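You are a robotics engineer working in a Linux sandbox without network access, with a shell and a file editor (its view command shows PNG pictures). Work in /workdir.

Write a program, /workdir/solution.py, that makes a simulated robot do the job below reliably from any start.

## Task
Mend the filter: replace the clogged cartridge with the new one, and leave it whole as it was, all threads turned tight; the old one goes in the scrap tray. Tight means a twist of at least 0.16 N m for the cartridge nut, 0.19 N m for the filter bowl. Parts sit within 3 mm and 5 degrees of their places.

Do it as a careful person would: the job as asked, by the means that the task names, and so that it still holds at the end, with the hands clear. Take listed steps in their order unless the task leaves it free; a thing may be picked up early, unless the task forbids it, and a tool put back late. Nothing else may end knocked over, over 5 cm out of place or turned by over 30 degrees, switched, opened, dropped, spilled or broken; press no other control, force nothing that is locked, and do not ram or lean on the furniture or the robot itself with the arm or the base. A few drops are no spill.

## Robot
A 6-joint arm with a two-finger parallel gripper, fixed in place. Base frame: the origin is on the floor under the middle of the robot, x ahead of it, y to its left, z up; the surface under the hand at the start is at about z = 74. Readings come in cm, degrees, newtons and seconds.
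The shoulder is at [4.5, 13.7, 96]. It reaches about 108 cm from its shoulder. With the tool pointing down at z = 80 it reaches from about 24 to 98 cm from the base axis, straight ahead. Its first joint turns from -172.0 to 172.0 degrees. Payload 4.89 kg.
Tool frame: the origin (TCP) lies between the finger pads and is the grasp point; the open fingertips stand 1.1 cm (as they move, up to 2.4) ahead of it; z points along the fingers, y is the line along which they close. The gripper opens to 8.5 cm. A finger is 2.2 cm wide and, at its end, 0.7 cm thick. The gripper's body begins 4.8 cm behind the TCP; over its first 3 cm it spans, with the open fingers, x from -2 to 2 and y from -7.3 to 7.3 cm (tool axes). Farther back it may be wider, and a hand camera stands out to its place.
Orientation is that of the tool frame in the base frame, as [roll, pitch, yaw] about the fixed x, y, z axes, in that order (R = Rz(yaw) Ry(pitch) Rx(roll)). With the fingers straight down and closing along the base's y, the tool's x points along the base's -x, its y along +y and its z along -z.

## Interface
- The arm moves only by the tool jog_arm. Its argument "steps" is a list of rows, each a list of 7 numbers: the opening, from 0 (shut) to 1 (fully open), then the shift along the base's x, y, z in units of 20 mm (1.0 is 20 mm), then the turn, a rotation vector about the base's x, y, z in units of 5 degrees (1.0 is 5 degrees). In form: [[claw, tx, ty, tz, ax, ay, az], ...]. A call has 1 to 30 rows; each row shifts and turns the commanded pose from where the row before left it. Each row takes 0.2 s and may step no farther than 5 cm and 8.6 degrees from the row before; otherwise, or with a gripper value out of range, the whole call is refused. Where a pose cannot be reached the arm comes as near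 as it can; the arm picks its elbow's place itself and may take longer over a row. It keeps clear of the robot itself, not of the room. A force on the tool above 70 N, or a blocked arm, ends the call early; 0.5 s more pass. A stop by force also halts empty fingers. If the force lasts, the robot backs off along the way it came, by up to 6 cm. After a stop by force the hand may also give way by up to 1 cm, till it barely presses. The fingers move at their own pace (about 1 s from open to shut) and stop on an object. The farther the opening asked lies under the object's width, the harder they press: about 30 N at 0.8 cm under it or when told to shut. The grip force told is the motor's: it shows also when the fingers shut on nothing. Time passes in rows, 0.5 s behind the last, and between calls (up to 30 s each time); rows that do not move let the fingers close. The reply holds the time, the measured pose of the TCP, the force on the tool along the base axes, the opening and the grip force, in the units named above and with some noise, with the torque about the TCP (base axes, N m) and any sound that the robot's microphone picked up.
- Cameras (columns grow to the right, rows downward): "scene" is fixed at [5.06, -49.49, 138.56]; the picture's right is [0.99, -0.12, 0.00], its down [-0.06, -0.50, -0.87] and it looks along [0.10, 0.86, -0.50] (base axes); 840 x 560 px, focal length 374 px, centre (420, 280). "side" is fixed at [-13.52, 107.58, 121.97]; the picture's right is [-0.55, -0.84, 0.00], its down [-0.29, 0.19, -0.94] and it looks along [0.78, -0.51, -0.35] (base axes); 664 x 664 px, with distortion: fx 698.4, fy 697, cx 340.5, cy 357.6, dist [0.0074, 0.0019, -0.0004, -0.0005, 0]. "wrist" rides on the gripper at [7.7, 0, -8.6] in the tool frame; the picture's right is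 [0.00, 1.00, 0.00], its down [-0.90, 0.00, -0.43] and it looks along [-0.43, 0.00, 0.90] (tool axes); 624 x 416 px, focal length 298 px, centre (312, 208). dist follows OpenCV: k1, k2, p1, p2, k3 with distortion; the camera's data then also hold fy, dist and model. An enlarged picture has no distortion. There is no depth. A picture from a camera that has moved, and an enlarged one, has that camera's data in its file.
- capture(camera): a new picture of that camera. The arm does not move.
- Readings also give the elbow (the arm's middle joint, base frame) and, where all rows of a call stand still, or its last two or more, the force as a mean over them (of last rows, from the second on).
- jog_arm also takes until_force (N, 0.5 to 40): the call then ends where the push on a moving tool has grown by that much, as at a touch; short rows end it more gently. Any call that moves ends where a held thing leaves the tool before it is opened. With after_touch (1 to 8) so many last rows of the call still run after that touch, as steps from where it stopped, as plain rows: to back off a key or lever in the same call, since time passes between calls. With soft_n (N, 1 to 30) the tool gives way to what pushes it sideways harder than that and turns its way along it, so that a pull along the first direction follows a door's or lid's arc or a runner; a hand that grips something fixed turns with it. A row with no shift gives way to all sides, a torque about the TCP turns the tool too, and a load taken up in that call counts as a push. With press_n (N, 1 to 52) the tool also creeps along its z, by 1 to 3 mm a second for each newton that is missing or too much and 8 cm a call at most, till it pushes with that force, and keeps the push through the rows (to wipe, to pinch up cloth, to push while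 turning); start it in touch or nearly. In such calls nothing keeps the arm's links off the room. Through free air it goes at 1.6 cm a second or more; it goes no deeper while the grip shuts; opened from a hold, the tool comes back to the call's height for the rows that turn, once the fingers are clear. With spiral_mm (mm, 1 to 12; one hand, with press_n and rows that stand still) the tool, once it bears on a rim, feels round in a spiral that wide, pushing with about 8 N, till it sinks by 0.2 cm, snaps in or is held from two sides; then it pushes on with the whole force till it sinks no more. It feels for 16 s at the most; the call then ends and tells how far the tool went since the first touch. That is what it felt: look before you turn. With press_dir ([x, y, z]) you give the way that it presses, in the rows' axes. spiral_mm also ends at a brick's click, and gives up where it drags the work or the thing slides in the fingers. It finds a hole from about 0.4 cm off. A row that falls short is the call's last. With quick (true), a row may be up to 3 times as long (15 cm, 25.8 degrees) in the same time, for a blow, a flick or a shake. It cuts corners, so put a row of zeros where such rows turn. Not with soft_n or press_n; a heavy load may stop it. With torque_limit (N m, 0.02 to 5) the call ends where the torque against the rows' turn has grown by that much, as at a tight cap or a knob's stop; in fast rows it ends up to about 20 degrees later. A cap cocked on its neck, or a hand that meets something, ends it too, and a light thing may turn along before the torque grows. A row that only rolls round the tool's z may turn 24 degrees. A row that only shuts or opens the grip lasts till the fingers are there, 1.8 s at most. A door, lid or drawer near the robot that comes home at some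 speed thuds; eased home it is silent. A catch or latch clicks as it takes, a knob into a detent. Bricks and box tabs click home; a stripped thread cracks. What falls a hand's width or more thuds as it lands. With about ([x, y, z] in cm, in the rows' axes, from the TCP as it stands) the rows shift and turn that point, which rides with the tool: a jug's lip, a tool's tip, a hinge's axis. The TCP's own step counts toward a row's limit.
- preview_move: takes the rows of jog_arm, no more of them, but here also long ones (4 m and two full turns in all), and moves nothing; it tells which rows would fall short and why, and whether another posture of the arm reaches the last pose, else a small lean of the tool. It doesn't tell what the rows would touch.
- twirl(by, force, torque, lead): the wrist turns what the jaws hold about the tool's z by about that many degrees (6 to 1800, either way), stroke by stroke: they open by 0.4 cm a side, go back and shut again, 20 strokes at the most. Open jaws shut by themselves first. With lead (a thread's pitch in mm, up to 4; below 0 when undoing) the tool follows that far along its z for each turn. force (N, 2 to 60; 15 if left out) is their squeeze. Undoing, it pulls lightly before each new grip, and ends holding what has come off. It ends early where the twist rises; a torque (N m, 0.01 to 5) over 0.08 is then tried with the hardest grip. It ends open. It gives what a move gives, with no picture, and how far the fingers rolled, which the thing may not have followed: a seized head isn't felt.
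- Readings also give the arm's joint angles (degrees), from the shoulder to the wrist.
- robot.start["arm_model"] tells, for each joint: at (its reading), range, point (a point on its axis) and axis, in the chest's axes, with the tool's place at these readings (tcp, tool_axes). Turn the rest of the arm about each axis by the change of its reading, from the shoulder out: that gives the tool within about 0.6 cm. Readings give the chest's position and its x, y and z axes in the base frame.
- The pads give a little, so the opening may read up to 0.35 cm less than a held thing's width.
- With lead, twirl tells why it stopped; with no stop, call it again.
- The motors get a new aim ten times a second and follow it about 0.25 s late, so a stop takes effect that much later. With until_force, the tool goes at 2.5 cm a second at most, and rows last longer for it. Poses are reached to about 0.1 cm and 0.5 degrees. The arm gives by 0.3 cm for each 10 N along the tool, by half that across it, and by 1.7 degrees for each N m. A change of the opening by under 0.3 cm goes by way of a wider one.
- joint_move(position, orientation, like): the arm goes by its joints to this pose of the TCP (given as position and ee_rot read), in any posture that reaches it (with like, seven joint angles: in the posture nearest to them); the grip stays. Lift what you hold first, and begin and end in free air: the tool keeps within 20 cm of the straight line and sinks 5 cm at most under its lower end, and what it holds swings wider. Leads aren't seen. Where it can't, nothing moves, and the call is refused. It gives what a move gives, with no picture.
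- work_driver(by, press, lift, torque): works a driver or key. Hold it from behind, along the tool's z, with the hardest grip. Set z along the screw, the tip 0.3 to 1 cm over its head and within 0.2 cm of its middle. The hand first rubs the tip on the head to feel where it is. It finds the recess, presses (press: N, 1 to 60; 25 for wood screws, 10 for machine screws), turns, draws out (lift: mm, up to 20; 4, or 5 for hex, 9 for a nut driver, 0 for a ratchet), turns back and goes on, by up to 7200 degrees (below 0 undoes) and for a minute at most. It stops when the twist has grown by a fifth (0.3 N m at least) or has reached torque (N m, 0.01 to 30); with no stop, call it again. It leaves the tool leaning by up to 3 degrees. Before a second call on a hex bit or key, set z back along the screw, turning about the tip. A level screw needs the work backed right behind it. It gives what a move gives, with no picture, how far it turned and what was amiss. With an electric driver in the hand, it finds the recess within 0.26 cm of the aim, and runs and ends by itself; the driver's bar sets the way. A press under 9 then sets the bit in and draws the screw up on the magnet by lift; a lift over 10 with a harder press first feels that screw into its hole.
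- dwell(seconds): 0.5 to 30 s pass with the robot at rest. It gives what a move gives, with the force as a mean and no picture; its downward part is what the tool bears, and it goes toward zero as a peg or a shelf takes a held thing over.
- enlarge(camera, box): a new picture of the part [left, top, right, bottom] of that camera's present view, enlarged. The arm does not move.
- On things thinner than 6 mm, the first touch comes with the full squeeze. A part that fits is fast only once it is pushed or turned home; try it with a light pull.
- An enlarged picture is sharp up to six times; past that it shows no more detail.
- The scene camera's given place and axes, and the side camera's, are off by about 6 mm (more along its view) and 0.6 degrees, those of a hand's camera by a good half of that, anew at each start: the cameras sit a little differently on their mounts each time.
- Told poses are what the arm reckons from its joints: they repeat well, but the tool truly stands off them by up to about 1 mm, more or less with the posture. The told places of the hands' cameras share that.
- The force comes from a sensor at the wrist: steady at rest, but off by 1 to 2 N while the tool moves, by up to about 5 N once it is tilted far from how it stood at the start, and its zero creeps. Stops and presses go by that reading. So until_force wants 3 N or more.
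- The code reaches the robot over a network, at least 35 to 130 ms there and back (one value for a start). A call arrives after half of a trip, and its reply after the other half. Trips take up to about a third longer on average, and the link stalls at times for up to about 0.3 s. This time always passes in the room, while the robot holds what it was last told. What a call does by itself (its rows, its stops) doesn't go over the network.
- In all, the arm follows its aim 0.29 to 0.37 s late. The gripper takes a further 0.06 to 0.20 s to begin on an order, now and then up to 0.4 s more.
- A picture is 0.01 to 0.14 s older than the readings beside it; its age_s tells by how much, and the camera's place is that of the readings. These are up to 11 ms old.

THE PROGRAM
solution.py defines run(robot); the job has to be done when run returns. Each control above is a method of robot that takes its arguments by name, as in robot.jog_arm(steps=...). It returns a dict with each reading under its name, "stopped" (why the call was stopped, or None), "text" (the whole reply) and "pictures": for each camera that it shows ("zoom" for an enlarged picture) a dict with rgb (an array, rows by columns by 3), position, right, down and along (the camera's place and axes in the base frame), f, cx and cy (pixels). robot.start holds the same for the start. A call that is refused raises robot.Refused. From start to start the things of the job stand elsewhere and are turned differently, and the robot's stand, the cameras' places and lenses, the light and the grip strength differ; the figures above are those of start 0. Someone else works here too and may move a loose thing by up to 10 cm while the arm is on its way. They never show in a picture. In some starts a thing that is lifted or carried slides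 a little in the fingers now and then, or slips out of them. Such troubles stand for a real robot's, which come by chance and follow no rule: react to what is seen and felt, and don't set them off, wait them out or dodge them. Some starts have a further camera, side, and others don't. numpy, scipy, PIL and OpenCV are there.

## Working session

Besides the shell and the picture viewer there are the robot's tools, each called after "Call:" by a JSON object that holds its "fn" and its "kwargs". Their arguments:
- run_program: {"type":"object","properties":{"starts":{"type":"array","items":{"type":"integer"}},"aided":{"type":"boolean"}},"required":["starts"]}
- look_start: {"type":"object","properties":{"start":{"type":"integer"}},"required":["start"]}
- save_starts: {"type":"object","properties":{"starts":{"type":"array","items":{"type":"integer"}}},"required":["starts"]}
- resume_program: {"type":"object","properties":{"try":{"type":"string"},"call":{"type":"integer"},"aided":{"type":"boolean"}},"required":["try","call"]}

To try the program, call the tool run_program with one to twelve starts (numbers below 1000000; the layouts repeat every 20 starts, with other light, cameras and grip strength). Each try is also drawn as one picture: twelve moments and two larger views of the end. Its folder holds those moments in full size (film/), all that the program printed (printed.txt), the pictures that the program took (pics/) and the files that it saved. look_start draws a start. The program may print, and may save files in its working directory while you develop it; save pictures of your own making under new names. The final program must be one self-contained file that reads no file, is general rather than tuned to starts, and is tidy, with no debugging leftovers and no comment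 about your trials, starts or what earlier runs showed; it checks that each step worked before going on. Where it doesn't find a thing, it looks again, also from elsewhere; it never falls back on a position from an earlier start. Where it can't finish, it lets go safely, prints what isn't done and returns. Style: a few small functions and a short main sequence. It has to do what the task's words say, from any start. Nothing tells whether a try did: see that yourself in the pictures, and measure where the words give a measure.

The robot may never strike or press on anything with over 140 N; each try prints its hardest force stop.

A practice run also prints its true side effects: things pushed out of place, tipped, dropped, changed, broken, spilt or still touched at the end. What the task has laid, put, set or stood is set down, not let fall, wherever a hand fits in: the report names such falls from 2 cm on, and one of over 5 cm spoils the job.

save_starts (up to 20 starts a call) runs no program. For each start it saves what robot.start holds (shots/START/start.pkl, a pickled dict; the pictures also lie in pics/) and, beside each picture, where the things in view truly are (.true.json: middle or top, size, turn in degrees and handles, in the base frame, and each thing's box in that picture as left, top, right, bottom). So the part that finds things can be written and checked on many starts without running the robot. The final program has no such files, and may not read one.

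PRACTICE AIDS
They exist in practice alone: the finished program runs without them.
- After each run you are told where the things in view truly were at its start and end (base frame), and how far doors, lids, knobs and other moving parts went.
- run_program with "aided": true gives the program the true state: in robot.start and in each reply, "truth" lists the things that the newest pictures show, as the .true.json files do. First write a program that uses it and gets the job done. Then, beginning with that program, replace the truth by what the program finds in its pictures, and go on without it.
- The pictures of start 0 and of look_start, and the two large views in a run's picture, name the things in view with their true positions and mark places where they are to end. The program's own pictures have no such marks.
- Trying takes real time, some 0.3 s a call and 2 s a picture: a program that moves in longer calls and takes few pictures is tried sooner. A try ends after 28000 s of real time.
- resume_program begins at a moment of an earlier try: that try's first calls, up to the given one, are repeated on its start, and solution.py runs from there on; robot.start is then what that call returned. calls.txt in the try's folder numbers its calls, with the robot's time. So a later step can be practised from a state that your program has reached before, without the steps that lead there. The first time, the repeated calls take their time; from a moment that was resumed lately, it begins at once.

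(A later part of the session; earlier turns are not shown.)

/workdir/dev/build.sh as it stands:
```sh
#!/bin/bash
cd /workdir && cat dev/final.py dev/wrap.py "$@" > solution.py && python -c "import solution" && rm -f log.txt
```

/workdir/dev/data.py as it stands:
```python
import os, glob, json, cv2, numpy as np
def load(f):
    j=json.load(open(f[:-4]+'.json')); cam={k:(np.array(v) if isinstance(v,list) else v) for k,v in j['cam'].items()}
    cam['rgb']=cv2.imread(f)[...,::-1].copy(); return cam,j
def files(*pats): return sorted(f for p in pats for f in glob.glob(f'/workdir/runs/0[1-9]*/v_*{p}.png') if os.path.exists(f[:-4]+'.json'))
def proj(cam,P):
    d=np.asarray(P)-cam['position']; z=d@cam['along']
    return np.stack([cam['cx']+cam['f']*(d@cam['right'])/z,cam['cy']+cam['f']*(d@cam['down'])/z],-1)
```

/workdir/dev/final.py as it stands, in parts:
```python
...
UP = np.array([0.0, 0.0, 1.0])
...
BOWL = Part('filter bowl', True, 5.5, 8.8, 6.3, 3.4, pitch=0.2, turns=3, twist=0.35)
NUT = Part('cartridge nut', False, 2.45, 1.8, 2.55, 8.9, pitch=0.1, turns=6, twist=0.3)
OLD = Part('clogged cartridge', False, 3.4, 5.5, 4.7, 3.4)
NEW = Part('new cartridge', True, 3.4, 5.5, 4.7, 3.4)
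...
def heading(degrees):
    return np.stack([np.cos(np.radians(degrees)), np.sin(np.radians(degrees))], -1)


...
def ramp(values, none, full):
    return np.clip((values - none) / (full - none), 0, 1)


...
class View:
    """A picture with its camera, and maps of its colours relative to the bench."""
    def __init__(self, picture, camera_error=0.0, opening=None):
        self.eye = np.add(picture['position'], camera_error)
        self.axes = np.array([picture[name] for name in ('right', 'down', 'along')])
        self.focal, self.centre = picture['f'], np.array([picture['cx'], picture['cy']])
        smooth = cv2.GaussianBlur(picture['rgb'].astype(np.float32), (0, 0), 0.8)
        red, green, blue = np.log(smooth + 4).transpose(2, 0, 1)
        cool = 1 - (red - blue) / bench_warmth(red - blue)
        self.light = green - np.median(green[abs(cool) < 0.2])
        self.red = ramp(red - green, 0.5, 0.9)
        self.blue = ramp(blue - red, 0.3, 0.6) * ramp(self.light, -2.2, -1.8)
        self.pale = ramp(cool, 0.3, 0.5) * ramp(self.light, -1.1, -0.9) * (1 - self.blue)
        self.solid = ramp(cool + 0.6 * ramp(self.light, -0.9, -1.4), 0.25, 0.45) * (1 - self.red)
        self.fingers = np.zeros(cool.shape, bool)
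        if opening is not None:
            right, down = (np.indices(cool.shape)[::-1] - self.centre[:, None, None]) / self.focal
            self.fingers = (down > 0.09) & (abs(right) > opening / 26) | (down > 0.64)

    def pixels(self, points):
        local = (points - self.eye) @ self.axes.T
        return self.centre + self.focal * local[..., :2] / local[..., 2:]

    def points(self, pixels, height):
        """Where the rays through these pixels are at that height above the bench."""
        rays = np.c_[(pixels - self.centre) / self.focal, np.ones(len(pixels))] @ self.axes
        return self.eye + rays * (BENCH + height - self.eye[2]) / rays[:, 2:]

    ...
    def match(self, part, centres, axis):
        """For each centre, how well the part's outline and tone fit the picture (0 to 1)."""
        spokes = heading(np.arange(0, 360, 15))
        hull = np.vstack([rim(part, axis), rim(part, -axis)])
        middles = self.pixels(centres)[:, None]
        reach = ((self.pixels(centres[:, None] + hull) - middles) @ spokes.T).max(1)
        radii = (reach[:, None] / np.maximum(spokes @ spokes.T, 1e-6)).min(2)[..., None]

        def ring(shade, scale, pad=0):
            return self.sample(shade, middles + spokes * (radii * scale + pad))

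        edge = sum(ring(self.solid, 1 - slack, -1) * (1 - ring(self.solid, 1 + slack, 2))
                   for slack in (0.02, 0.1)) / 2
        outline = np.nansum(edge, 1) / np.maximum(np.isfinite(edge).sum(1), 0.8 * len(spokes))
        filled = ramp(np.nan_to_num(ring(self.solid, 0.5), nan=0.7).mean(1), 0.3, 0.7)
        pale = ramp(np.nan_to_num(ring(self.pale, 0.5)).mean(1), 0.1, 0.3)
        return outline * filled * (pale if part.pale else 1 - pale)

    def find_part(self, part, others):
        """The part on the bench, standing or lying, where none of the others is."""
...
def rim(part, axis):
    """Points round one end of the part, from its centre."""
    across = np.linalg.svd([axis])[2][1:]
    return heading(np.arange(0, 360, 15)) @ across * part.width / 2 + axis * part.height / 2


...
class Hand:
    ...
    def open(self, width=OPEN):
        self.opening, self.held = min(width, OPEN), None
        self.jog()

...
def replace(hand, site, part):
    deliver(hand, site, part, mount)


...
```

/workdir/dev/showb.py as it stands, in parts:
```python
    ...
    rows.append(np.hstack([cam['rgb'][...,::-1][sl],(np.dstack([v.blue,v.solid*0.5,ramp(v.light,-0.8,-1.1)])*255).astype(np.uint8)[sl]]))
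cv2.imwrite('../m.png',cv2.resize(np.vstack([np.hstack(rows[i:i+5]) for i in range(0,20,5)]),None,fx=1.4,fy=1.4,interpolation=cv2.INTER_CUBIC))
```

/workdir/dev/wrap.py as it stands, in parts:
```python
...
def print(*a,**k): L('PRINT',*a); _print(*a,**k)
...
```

View /workdir/m.png

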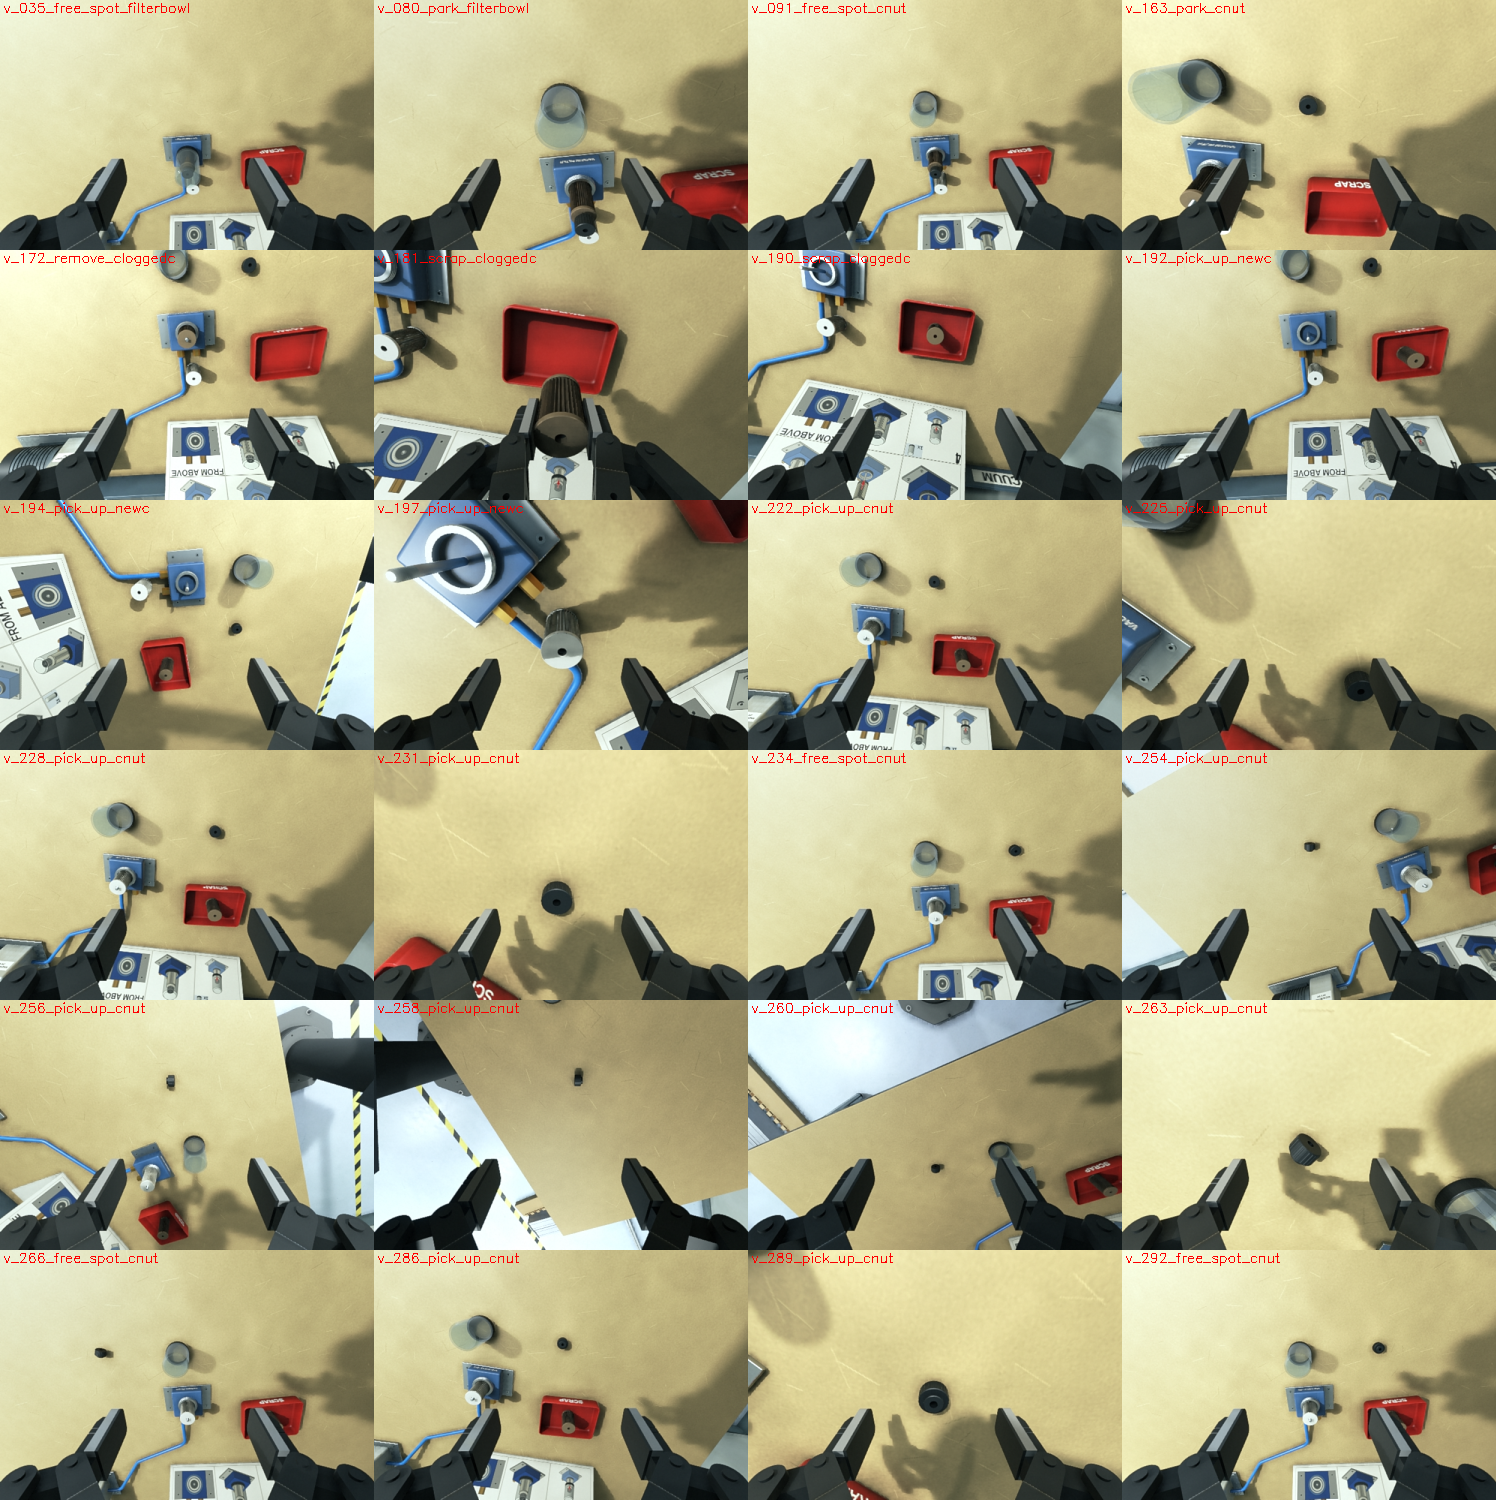

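```bash
cd /workdir/dev && cat > shown.py <<'E'
from data import *
from final import *
import sys
rows=[]
for a in sys.argv[1:]:
    f,p=a.split(':'); part={'new':NEW,'nut':NUT,'bowl':BOWL,'old':OLD}[p]
    cam,j=load(glob.glob('/workdir/runs/'+f+'*png')[0]); v=View(cam,0,j['w'])
    s=v.find_part(part,[(np.zeros(2),1)]); c=np.r_[s.xy,74+(part.height if s.axis[2] else part.width)/2]; px=v.pixels(c)
    pix=np.argwhere(np.ones((30,30)))-15+px; C=v.points(pix,part.height/2); fits=v.match(part,C,UP); cs=C[fits.argmax()]
    h=int(max(part.height,2.6)*0.75*v.focal/np.linalg.norm(c-v.eye))+6; K=240/(2*h); M=np.array([[K,0,(h-px[0])*K],[0,K,(h-px[1])*K]])
    ims=[cv2.warpAffine(np.ascontiguousarray(i),M,(240,240),flags=cv2.INTER_CUBIC) for i in (np.uint8(255*(cam['rgb'][...,::-1]/255)**0.6),np.uint8(np.dstack([v.solid*200]*3)))]
    for cc,ax,col in ((c,s.axis,(0,0,255)),(cs,UP,(0,255,0))):
        P=v.pixels(cc+np.vstack([rim(part,ax),rim(part,-ax)])); P=(P@M[:,:2].T+M[:,2]).astype(np.int32); cv2.polylines(ims[1],[cv2.convexHull(P)],True,col,1)
    cv2.putText(ims[0],f'{s.fit:.2f} up{fits.max():.2f} {f[-5:]}',(2,14),0,0.5,(255,0,0),1); rows.append(np.hstack(ims))
while len(rows)%3: rows.append(rows[0]*0)
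cv2.imwrite('../m.png',np.vstack([np.hstack(rows[i:i+3]) for i in range(0,len(rows),3)]))
E
python shown.py 019_start13/v_{163,222,231,289,263,258}:nut 019_start13/v_197:new 019_start13/v_080:bowl 017_start12/v_158:nut 017_start33/v_159:nut 017_start9/v_168:nut 017_start12/v_219:bowl
```

```text
(no output)
```

View /workdir/m.png

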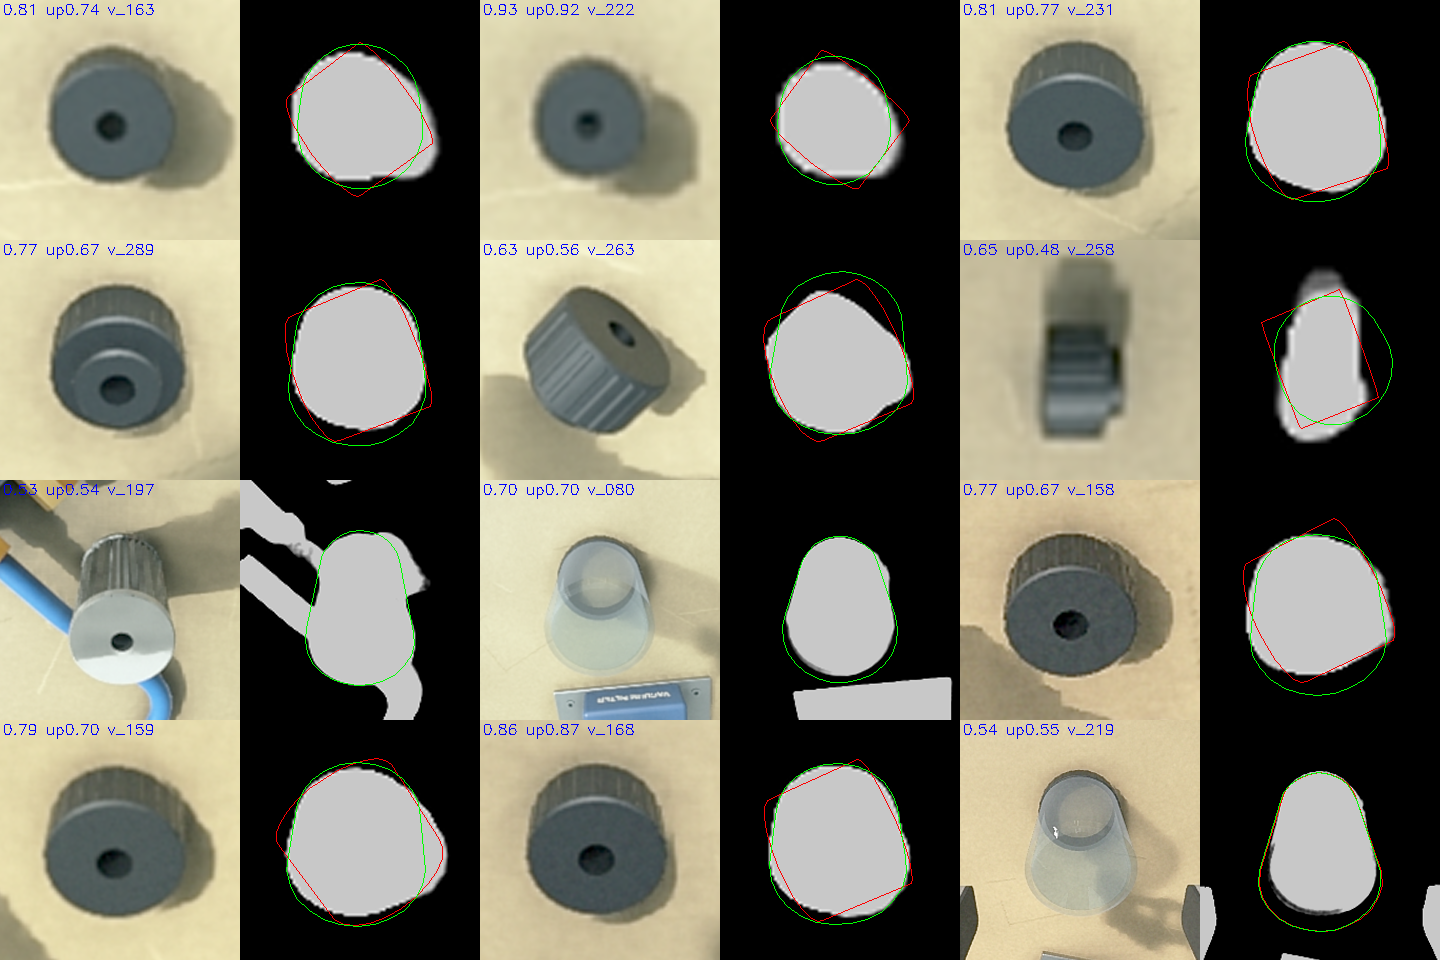

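```bash
cd /workdir/dev && python - <<'E'
s=open('final.py').read()
s=s.replace("""        self.light = green - np.median(green[abs(cool) < 0.2])
""","""        self.cool, self.light = cool, green - np.median(green[abs(cool) < 0.2])
""")
s=s.replace("""        edge = sum(ring(self.solid, 1 - slack, -1) * (1 - ring(self.solid, 1 + slack, 2))
                   for slack in (0.02, 0.1)) / 2
""","""        step = sum(abs(ring(shade, 1, 1.5) - ring(shade, 1, -1.5)) for shade in (self.cool, self.light))
        alone = 1 - ring(self.solid, 1.1, 3)
        edge = ring(self.solid, 0.9, -1) * (ramp(step, 0.1, 0.5) + alone) / 2
""")
s=s.replace("""    return heading(np.arange(0, 360, 15)) @ across * part.width / 2 + axis * part.height / 2
""","""    return heading(np.arange(0, 360, 15)) @ across * RR[part.name][0] + axis * RR[part.name][1]
RR={BOWL.name:(2.7,4.3),NUT.name:(1.22,0.72),OLD.name:(1.7,2.75),NEW.name:(1.7,2.75)}
""")
open('f2.py','w').write(s)
E
cat > evalp.py <<'E'
from data import *
import sys,importlib; m=importlib.import_module(sys.argv[1]); globals().update(vars(m))
LY=np.c_[heading(np.arange(0, 180, 15)), np.zeros(12)]
for tag,part in (('_cartridge',NEW),('_nut',NUT),('_bowl',BOWL)):
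  for kind in ('over','hover'):
    R=[]
    for f in files('_'+kind+tag):
        cam,j=load(f); v=View(cam,0,j['w']); t=np.array(j['truth'][part.name]['centre']); px=v.pixels(t)
        if j['truth'][part.name]['tilt']>10: continue
        pix=np.argwhere(np.ones((14,14)))*2-14+px
        up=v.match(part,v.points(pix,part.height/2),UP).max(); ly=max(v.match(part,v.points(pix,part.width/2),a).max() for a in LY)
        oth=[(np.array(j['truth'][p.name]['centre'][:2]),p.width/2+(1 if p is OLD else 0)) for p in (BOWL,NUT,OLD,NEW) if p!=part]+[(t[:2],3.5),(np.array(j['truth']['scrap']['top'][:2])+[10.6,-20.5],3.5)]
        s=v.find_part(part,oth); R.append((up,up-ly,s.fit))
        if up<0.7 or up-ly<0.0 or s.fit>0.65: print('  ',f[14:],f'up{up:.2f} ly{ly:.2f} false{s.fit:.2f}',s.fit and v.pixels(np.r_[s.xy,76]).round())
    R=np.array(R); print('==',part.name,kind,len(R),*[f"{n}{np.percentile(R[:,i],[0,10,50,90,100]).round(2).tolist()}" for i,n in enumerate(('up','margin','false'))])
E
python evalp.py f2; sed -i 's/from final import/from f2 import/' shown.py; python shown.py 019_start13/v_{163,222,231,289,263,258}:nut 019_start13/v_197:new 019_start13/v_080:bowl 017_start12/v_158:nut 017_start33/v_159:nut 017_start9/v_168:nut 017_start12/v_219:bowl
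```

```text
   016_start2/v_140_over_cartridge.png up0.99 ly0.58 false0.66 [503. 143.]
   016_start7/v_136_over_cartridge.png up0.99 ly0.63 false0.66 [243. 361.]
   017_start15/v_133_over_cartridge.png up0.99 ly0.61 false0.66 [370. 387.]
== new cartridge over 31 up[0.78, 0.83, 0.96, 1.0, 1.0] margin[0.06, 0.22, 0.32, 0.4, 0.42] false[0.44, 0.45, 0.58, 0.65, 0.66]
== new cartridge hover 13 up[0.74, 0.81, 0.93, 0.98, 0.99] margin[0.18, 0.23, 0.31, 0.41, 0.49] false[0.0, 0.0, 0.39, 0.45, 0.46]
   016_start2/v_158_over_nut.png up0.94 ly0.94 false0.46 [388. 406.]
   016_start3/v_156_over_nut.png up0.96 ly0.97 false0.42 [218. 299.]
   016_start5/v_155_over_nut.png up0.95 ly0.97 false0.46 [411. 317.]
   016_start7/v_156_over_nut.png up0.94 ly0.96 false0.50 [388. 402.]
   016_start8/v_159_over_nut.png up1.00 ly1.00 false0.59 [297. 352.]
   017_start11/v_157_over_nut.png up0.90 ly0.92 false0.65 [343. 355.]
   017_start12/v_156_over_nut.png up0.91 ly0.94 false0.65 [473. 224.]
   017_start14/v_160_over_nut.png up0.95 ly0.96 false0.52 [389. 393.]
   017_start18/v_159_over_nut.png up0.96 ly1.00 false0.50 [349. 403.]
   017_start19/v_159_over_nut.png up0.93 ly0.96 false0.47 [337. 404.]
   017_start33/v_157_over_nut.png up0.88 ly0.93 false0.54 [334. 399.]
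   017_start9/v_166_over_nut.png up0.93 ly0.95 false0.49 [216. 236.]
== cartridge nut over 24 up[0.88, 0.92, 0.97, 1.0, 1.0] margin[-0.05, -0.03, -0.0, 0.02, 0.02] false[0.3, 0.42, 0.52, 0.59, 0.65]
   017_start12/v_158_hover_nut.png up0.96 ly0.97 false0.25 [425. 344.]
   017_start15/v_156_hover_nut.png up0.95 ly0.96 false0.28 [292. 425.]
== cartridge nut hover 10 up[0.95, 0.96, 0.98, 1.0, 1.0] margin[-0.01, -0.0, 0.02, 0.04, 0.06] false[0.0, 0.0, 0.25, 0.33, 0.35]
== filter bowl over 24 up[0.8, 0.83, 0.91, 0.96, 0.97] margin[0.22, 0.25, 0.32, 0.39, 0.41] false[0.11, 0.13, 0.29, 0.48, 0.51]
   017_start12/v_219_hover_bowl.png up0.61 ly0.49 false0.33 [310. 331.]
== filter bowl hover 10 up[0.61, 0.77, 0.82, 0.89, 0.9] margin[0.12, 0.22, 0.32, 0.37, 0.38] false[0.05, 0.06, 0.1, 0.37, 0.37]
```

View /workdir/m.png

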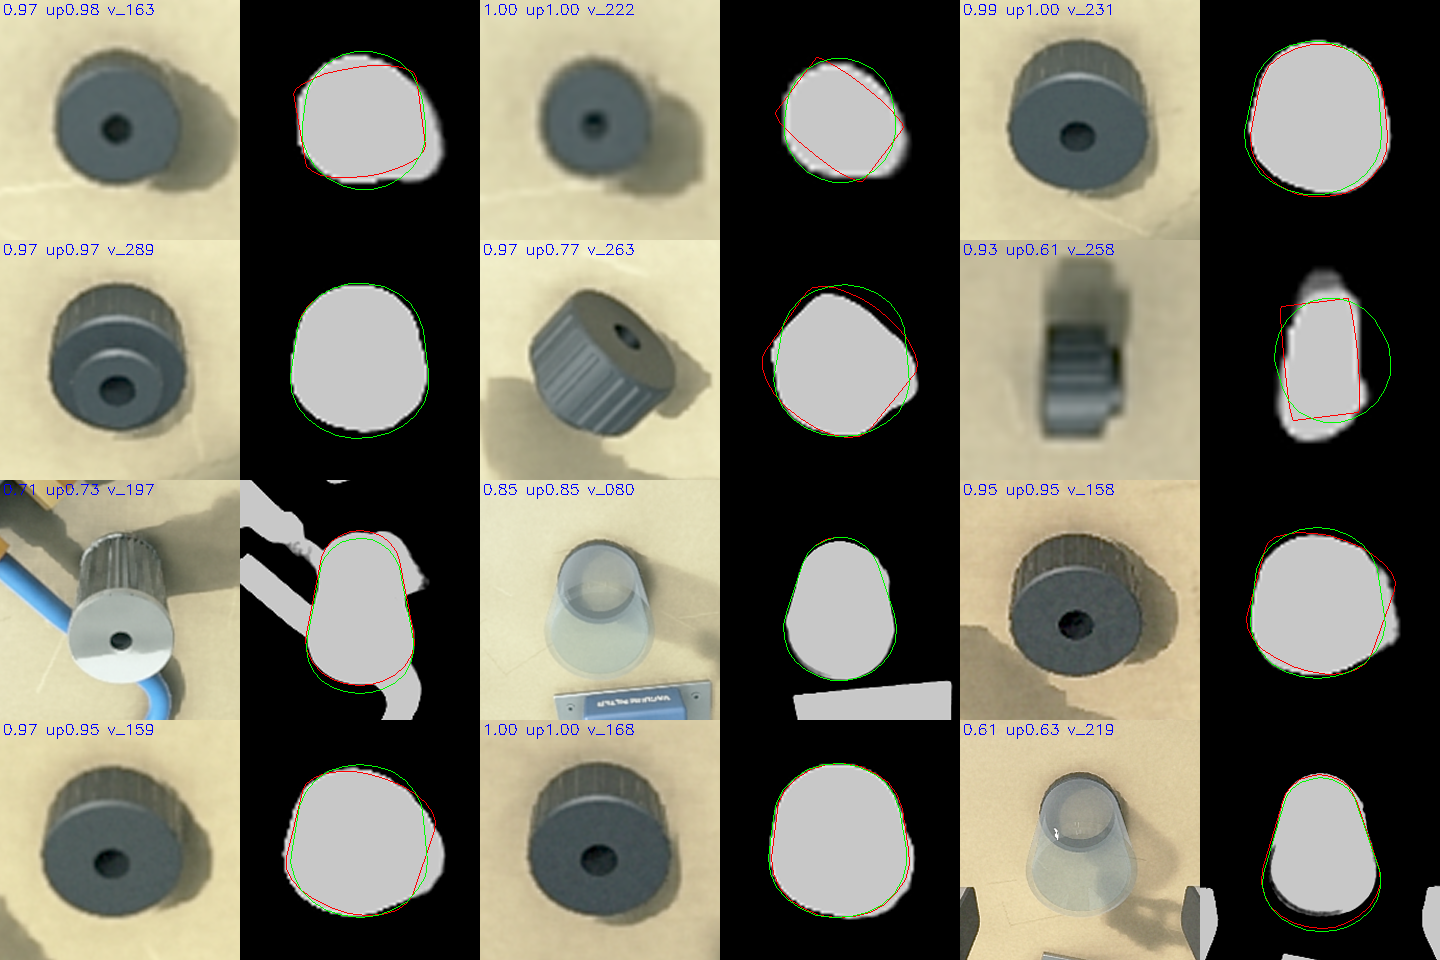

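```bash
cd /workdir/dev && python - <<'E'
s=open('f2.py').read()
s=s.replace("ramp(cool + 0.6 * ramp(self.light, -0.9, -1.4), 0.25, 0.45)","ramp(cool + 0.5 * ramp(self.light, -1.05, -1.45), 0.17, 0.37)")
s=s.replace("        return outline * filled *","        return outline * ramp(np.nan_to_num(alone, nan=0.5).mean(1), 0.25, 0.6) * filled *")
s=s.replace("(2.7,4.3)","(2.7,4.2)")
open('f2.py','w').write(s)
E
sed -i 's/up-ly<0.0 or s.fit>0.65/up-ly<-0.05 or s.fit>0.6/' evalp.py; python evalp.py f2; python shown.py 019_start13/v_{254,256,260,266,263,258}:nut 019_start13/v_19{2,4,7}:new 019_start13/v_080:bowl 017_start11/v_218:bowl 017_start12/v_219:bowl
```

```text
   017_start12/v_136_over_cartridge.png up0.94 ly0.59 false0.63 [288. 243.]
   017_start15/v_133_over_cartridge.png up0.97 ly0.59 false0.65 [370. 387.]
   017_start9/v_143_over_cartridge.png up0.99 ly0.64 false0.63 [362. 278.]
== new cartridge over 31 up[0.82, 0.9, 0.97, 1.0, 1.0] margin[0.04, 0.24, 0.35, 0.39, 0.41] false[0.35, 0.39, 0.48, 0.59, 0.65]
== new cartridge hover 13 up[0.74, 0.82, 0.93, 0.98, 0.99] margin[0.16, 0.23, 0.31, 0.39, 0.5] false[0.0, 0.0, 0.36, 0.45, 0.46]
   017_start11/v_157_over_nut.png up0.88 ly0.94 false0.63 [343. 355.]
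   017_start12/v_156_over_nut.png up0.92 ly0.97 false0.61 [473. 224.]
   017_start33/v_157_over_nut.png up0.90 ly0.96 false0.54 [334. 399.]
== cartridge nut over 24 up[0.88, 0.91, 0.98, 1.0, 1.0] margin[-0.06, -0.05, -0.0, 0.02, 0.03] false[0.19, 0.27, 0.49, 0.58, 0.63]
== cartridge nut hover 10 up[0.95, 0.97, 0.99, 1.0, 1.0] margin[-0.01, 0.01, 0.03, 0.05, 0.06] false[0.0, 0.0, 0.22, 0.26, 0.29]
== filter bowl over 24 up[0.84, 0.86, 0.92, 0.96, 0.99] margin[0.25, 0.27, 0.32, 0.39, 0.43] false[0.12, 0.14, 0.29, 0.42, 0.5]
   017_start12/v_219_hover_bowl.png up0.70 ly0.49 false0.33 [310. 331.]
== filter bowl hover 10 up[0.7, 0.79, 0.86, 0.89, 0.89] margin[0.21, 0.22, 0.33, 0.35, 0.38] false[0.07, 0.07, 0.1, 0.36, 0.37]
```

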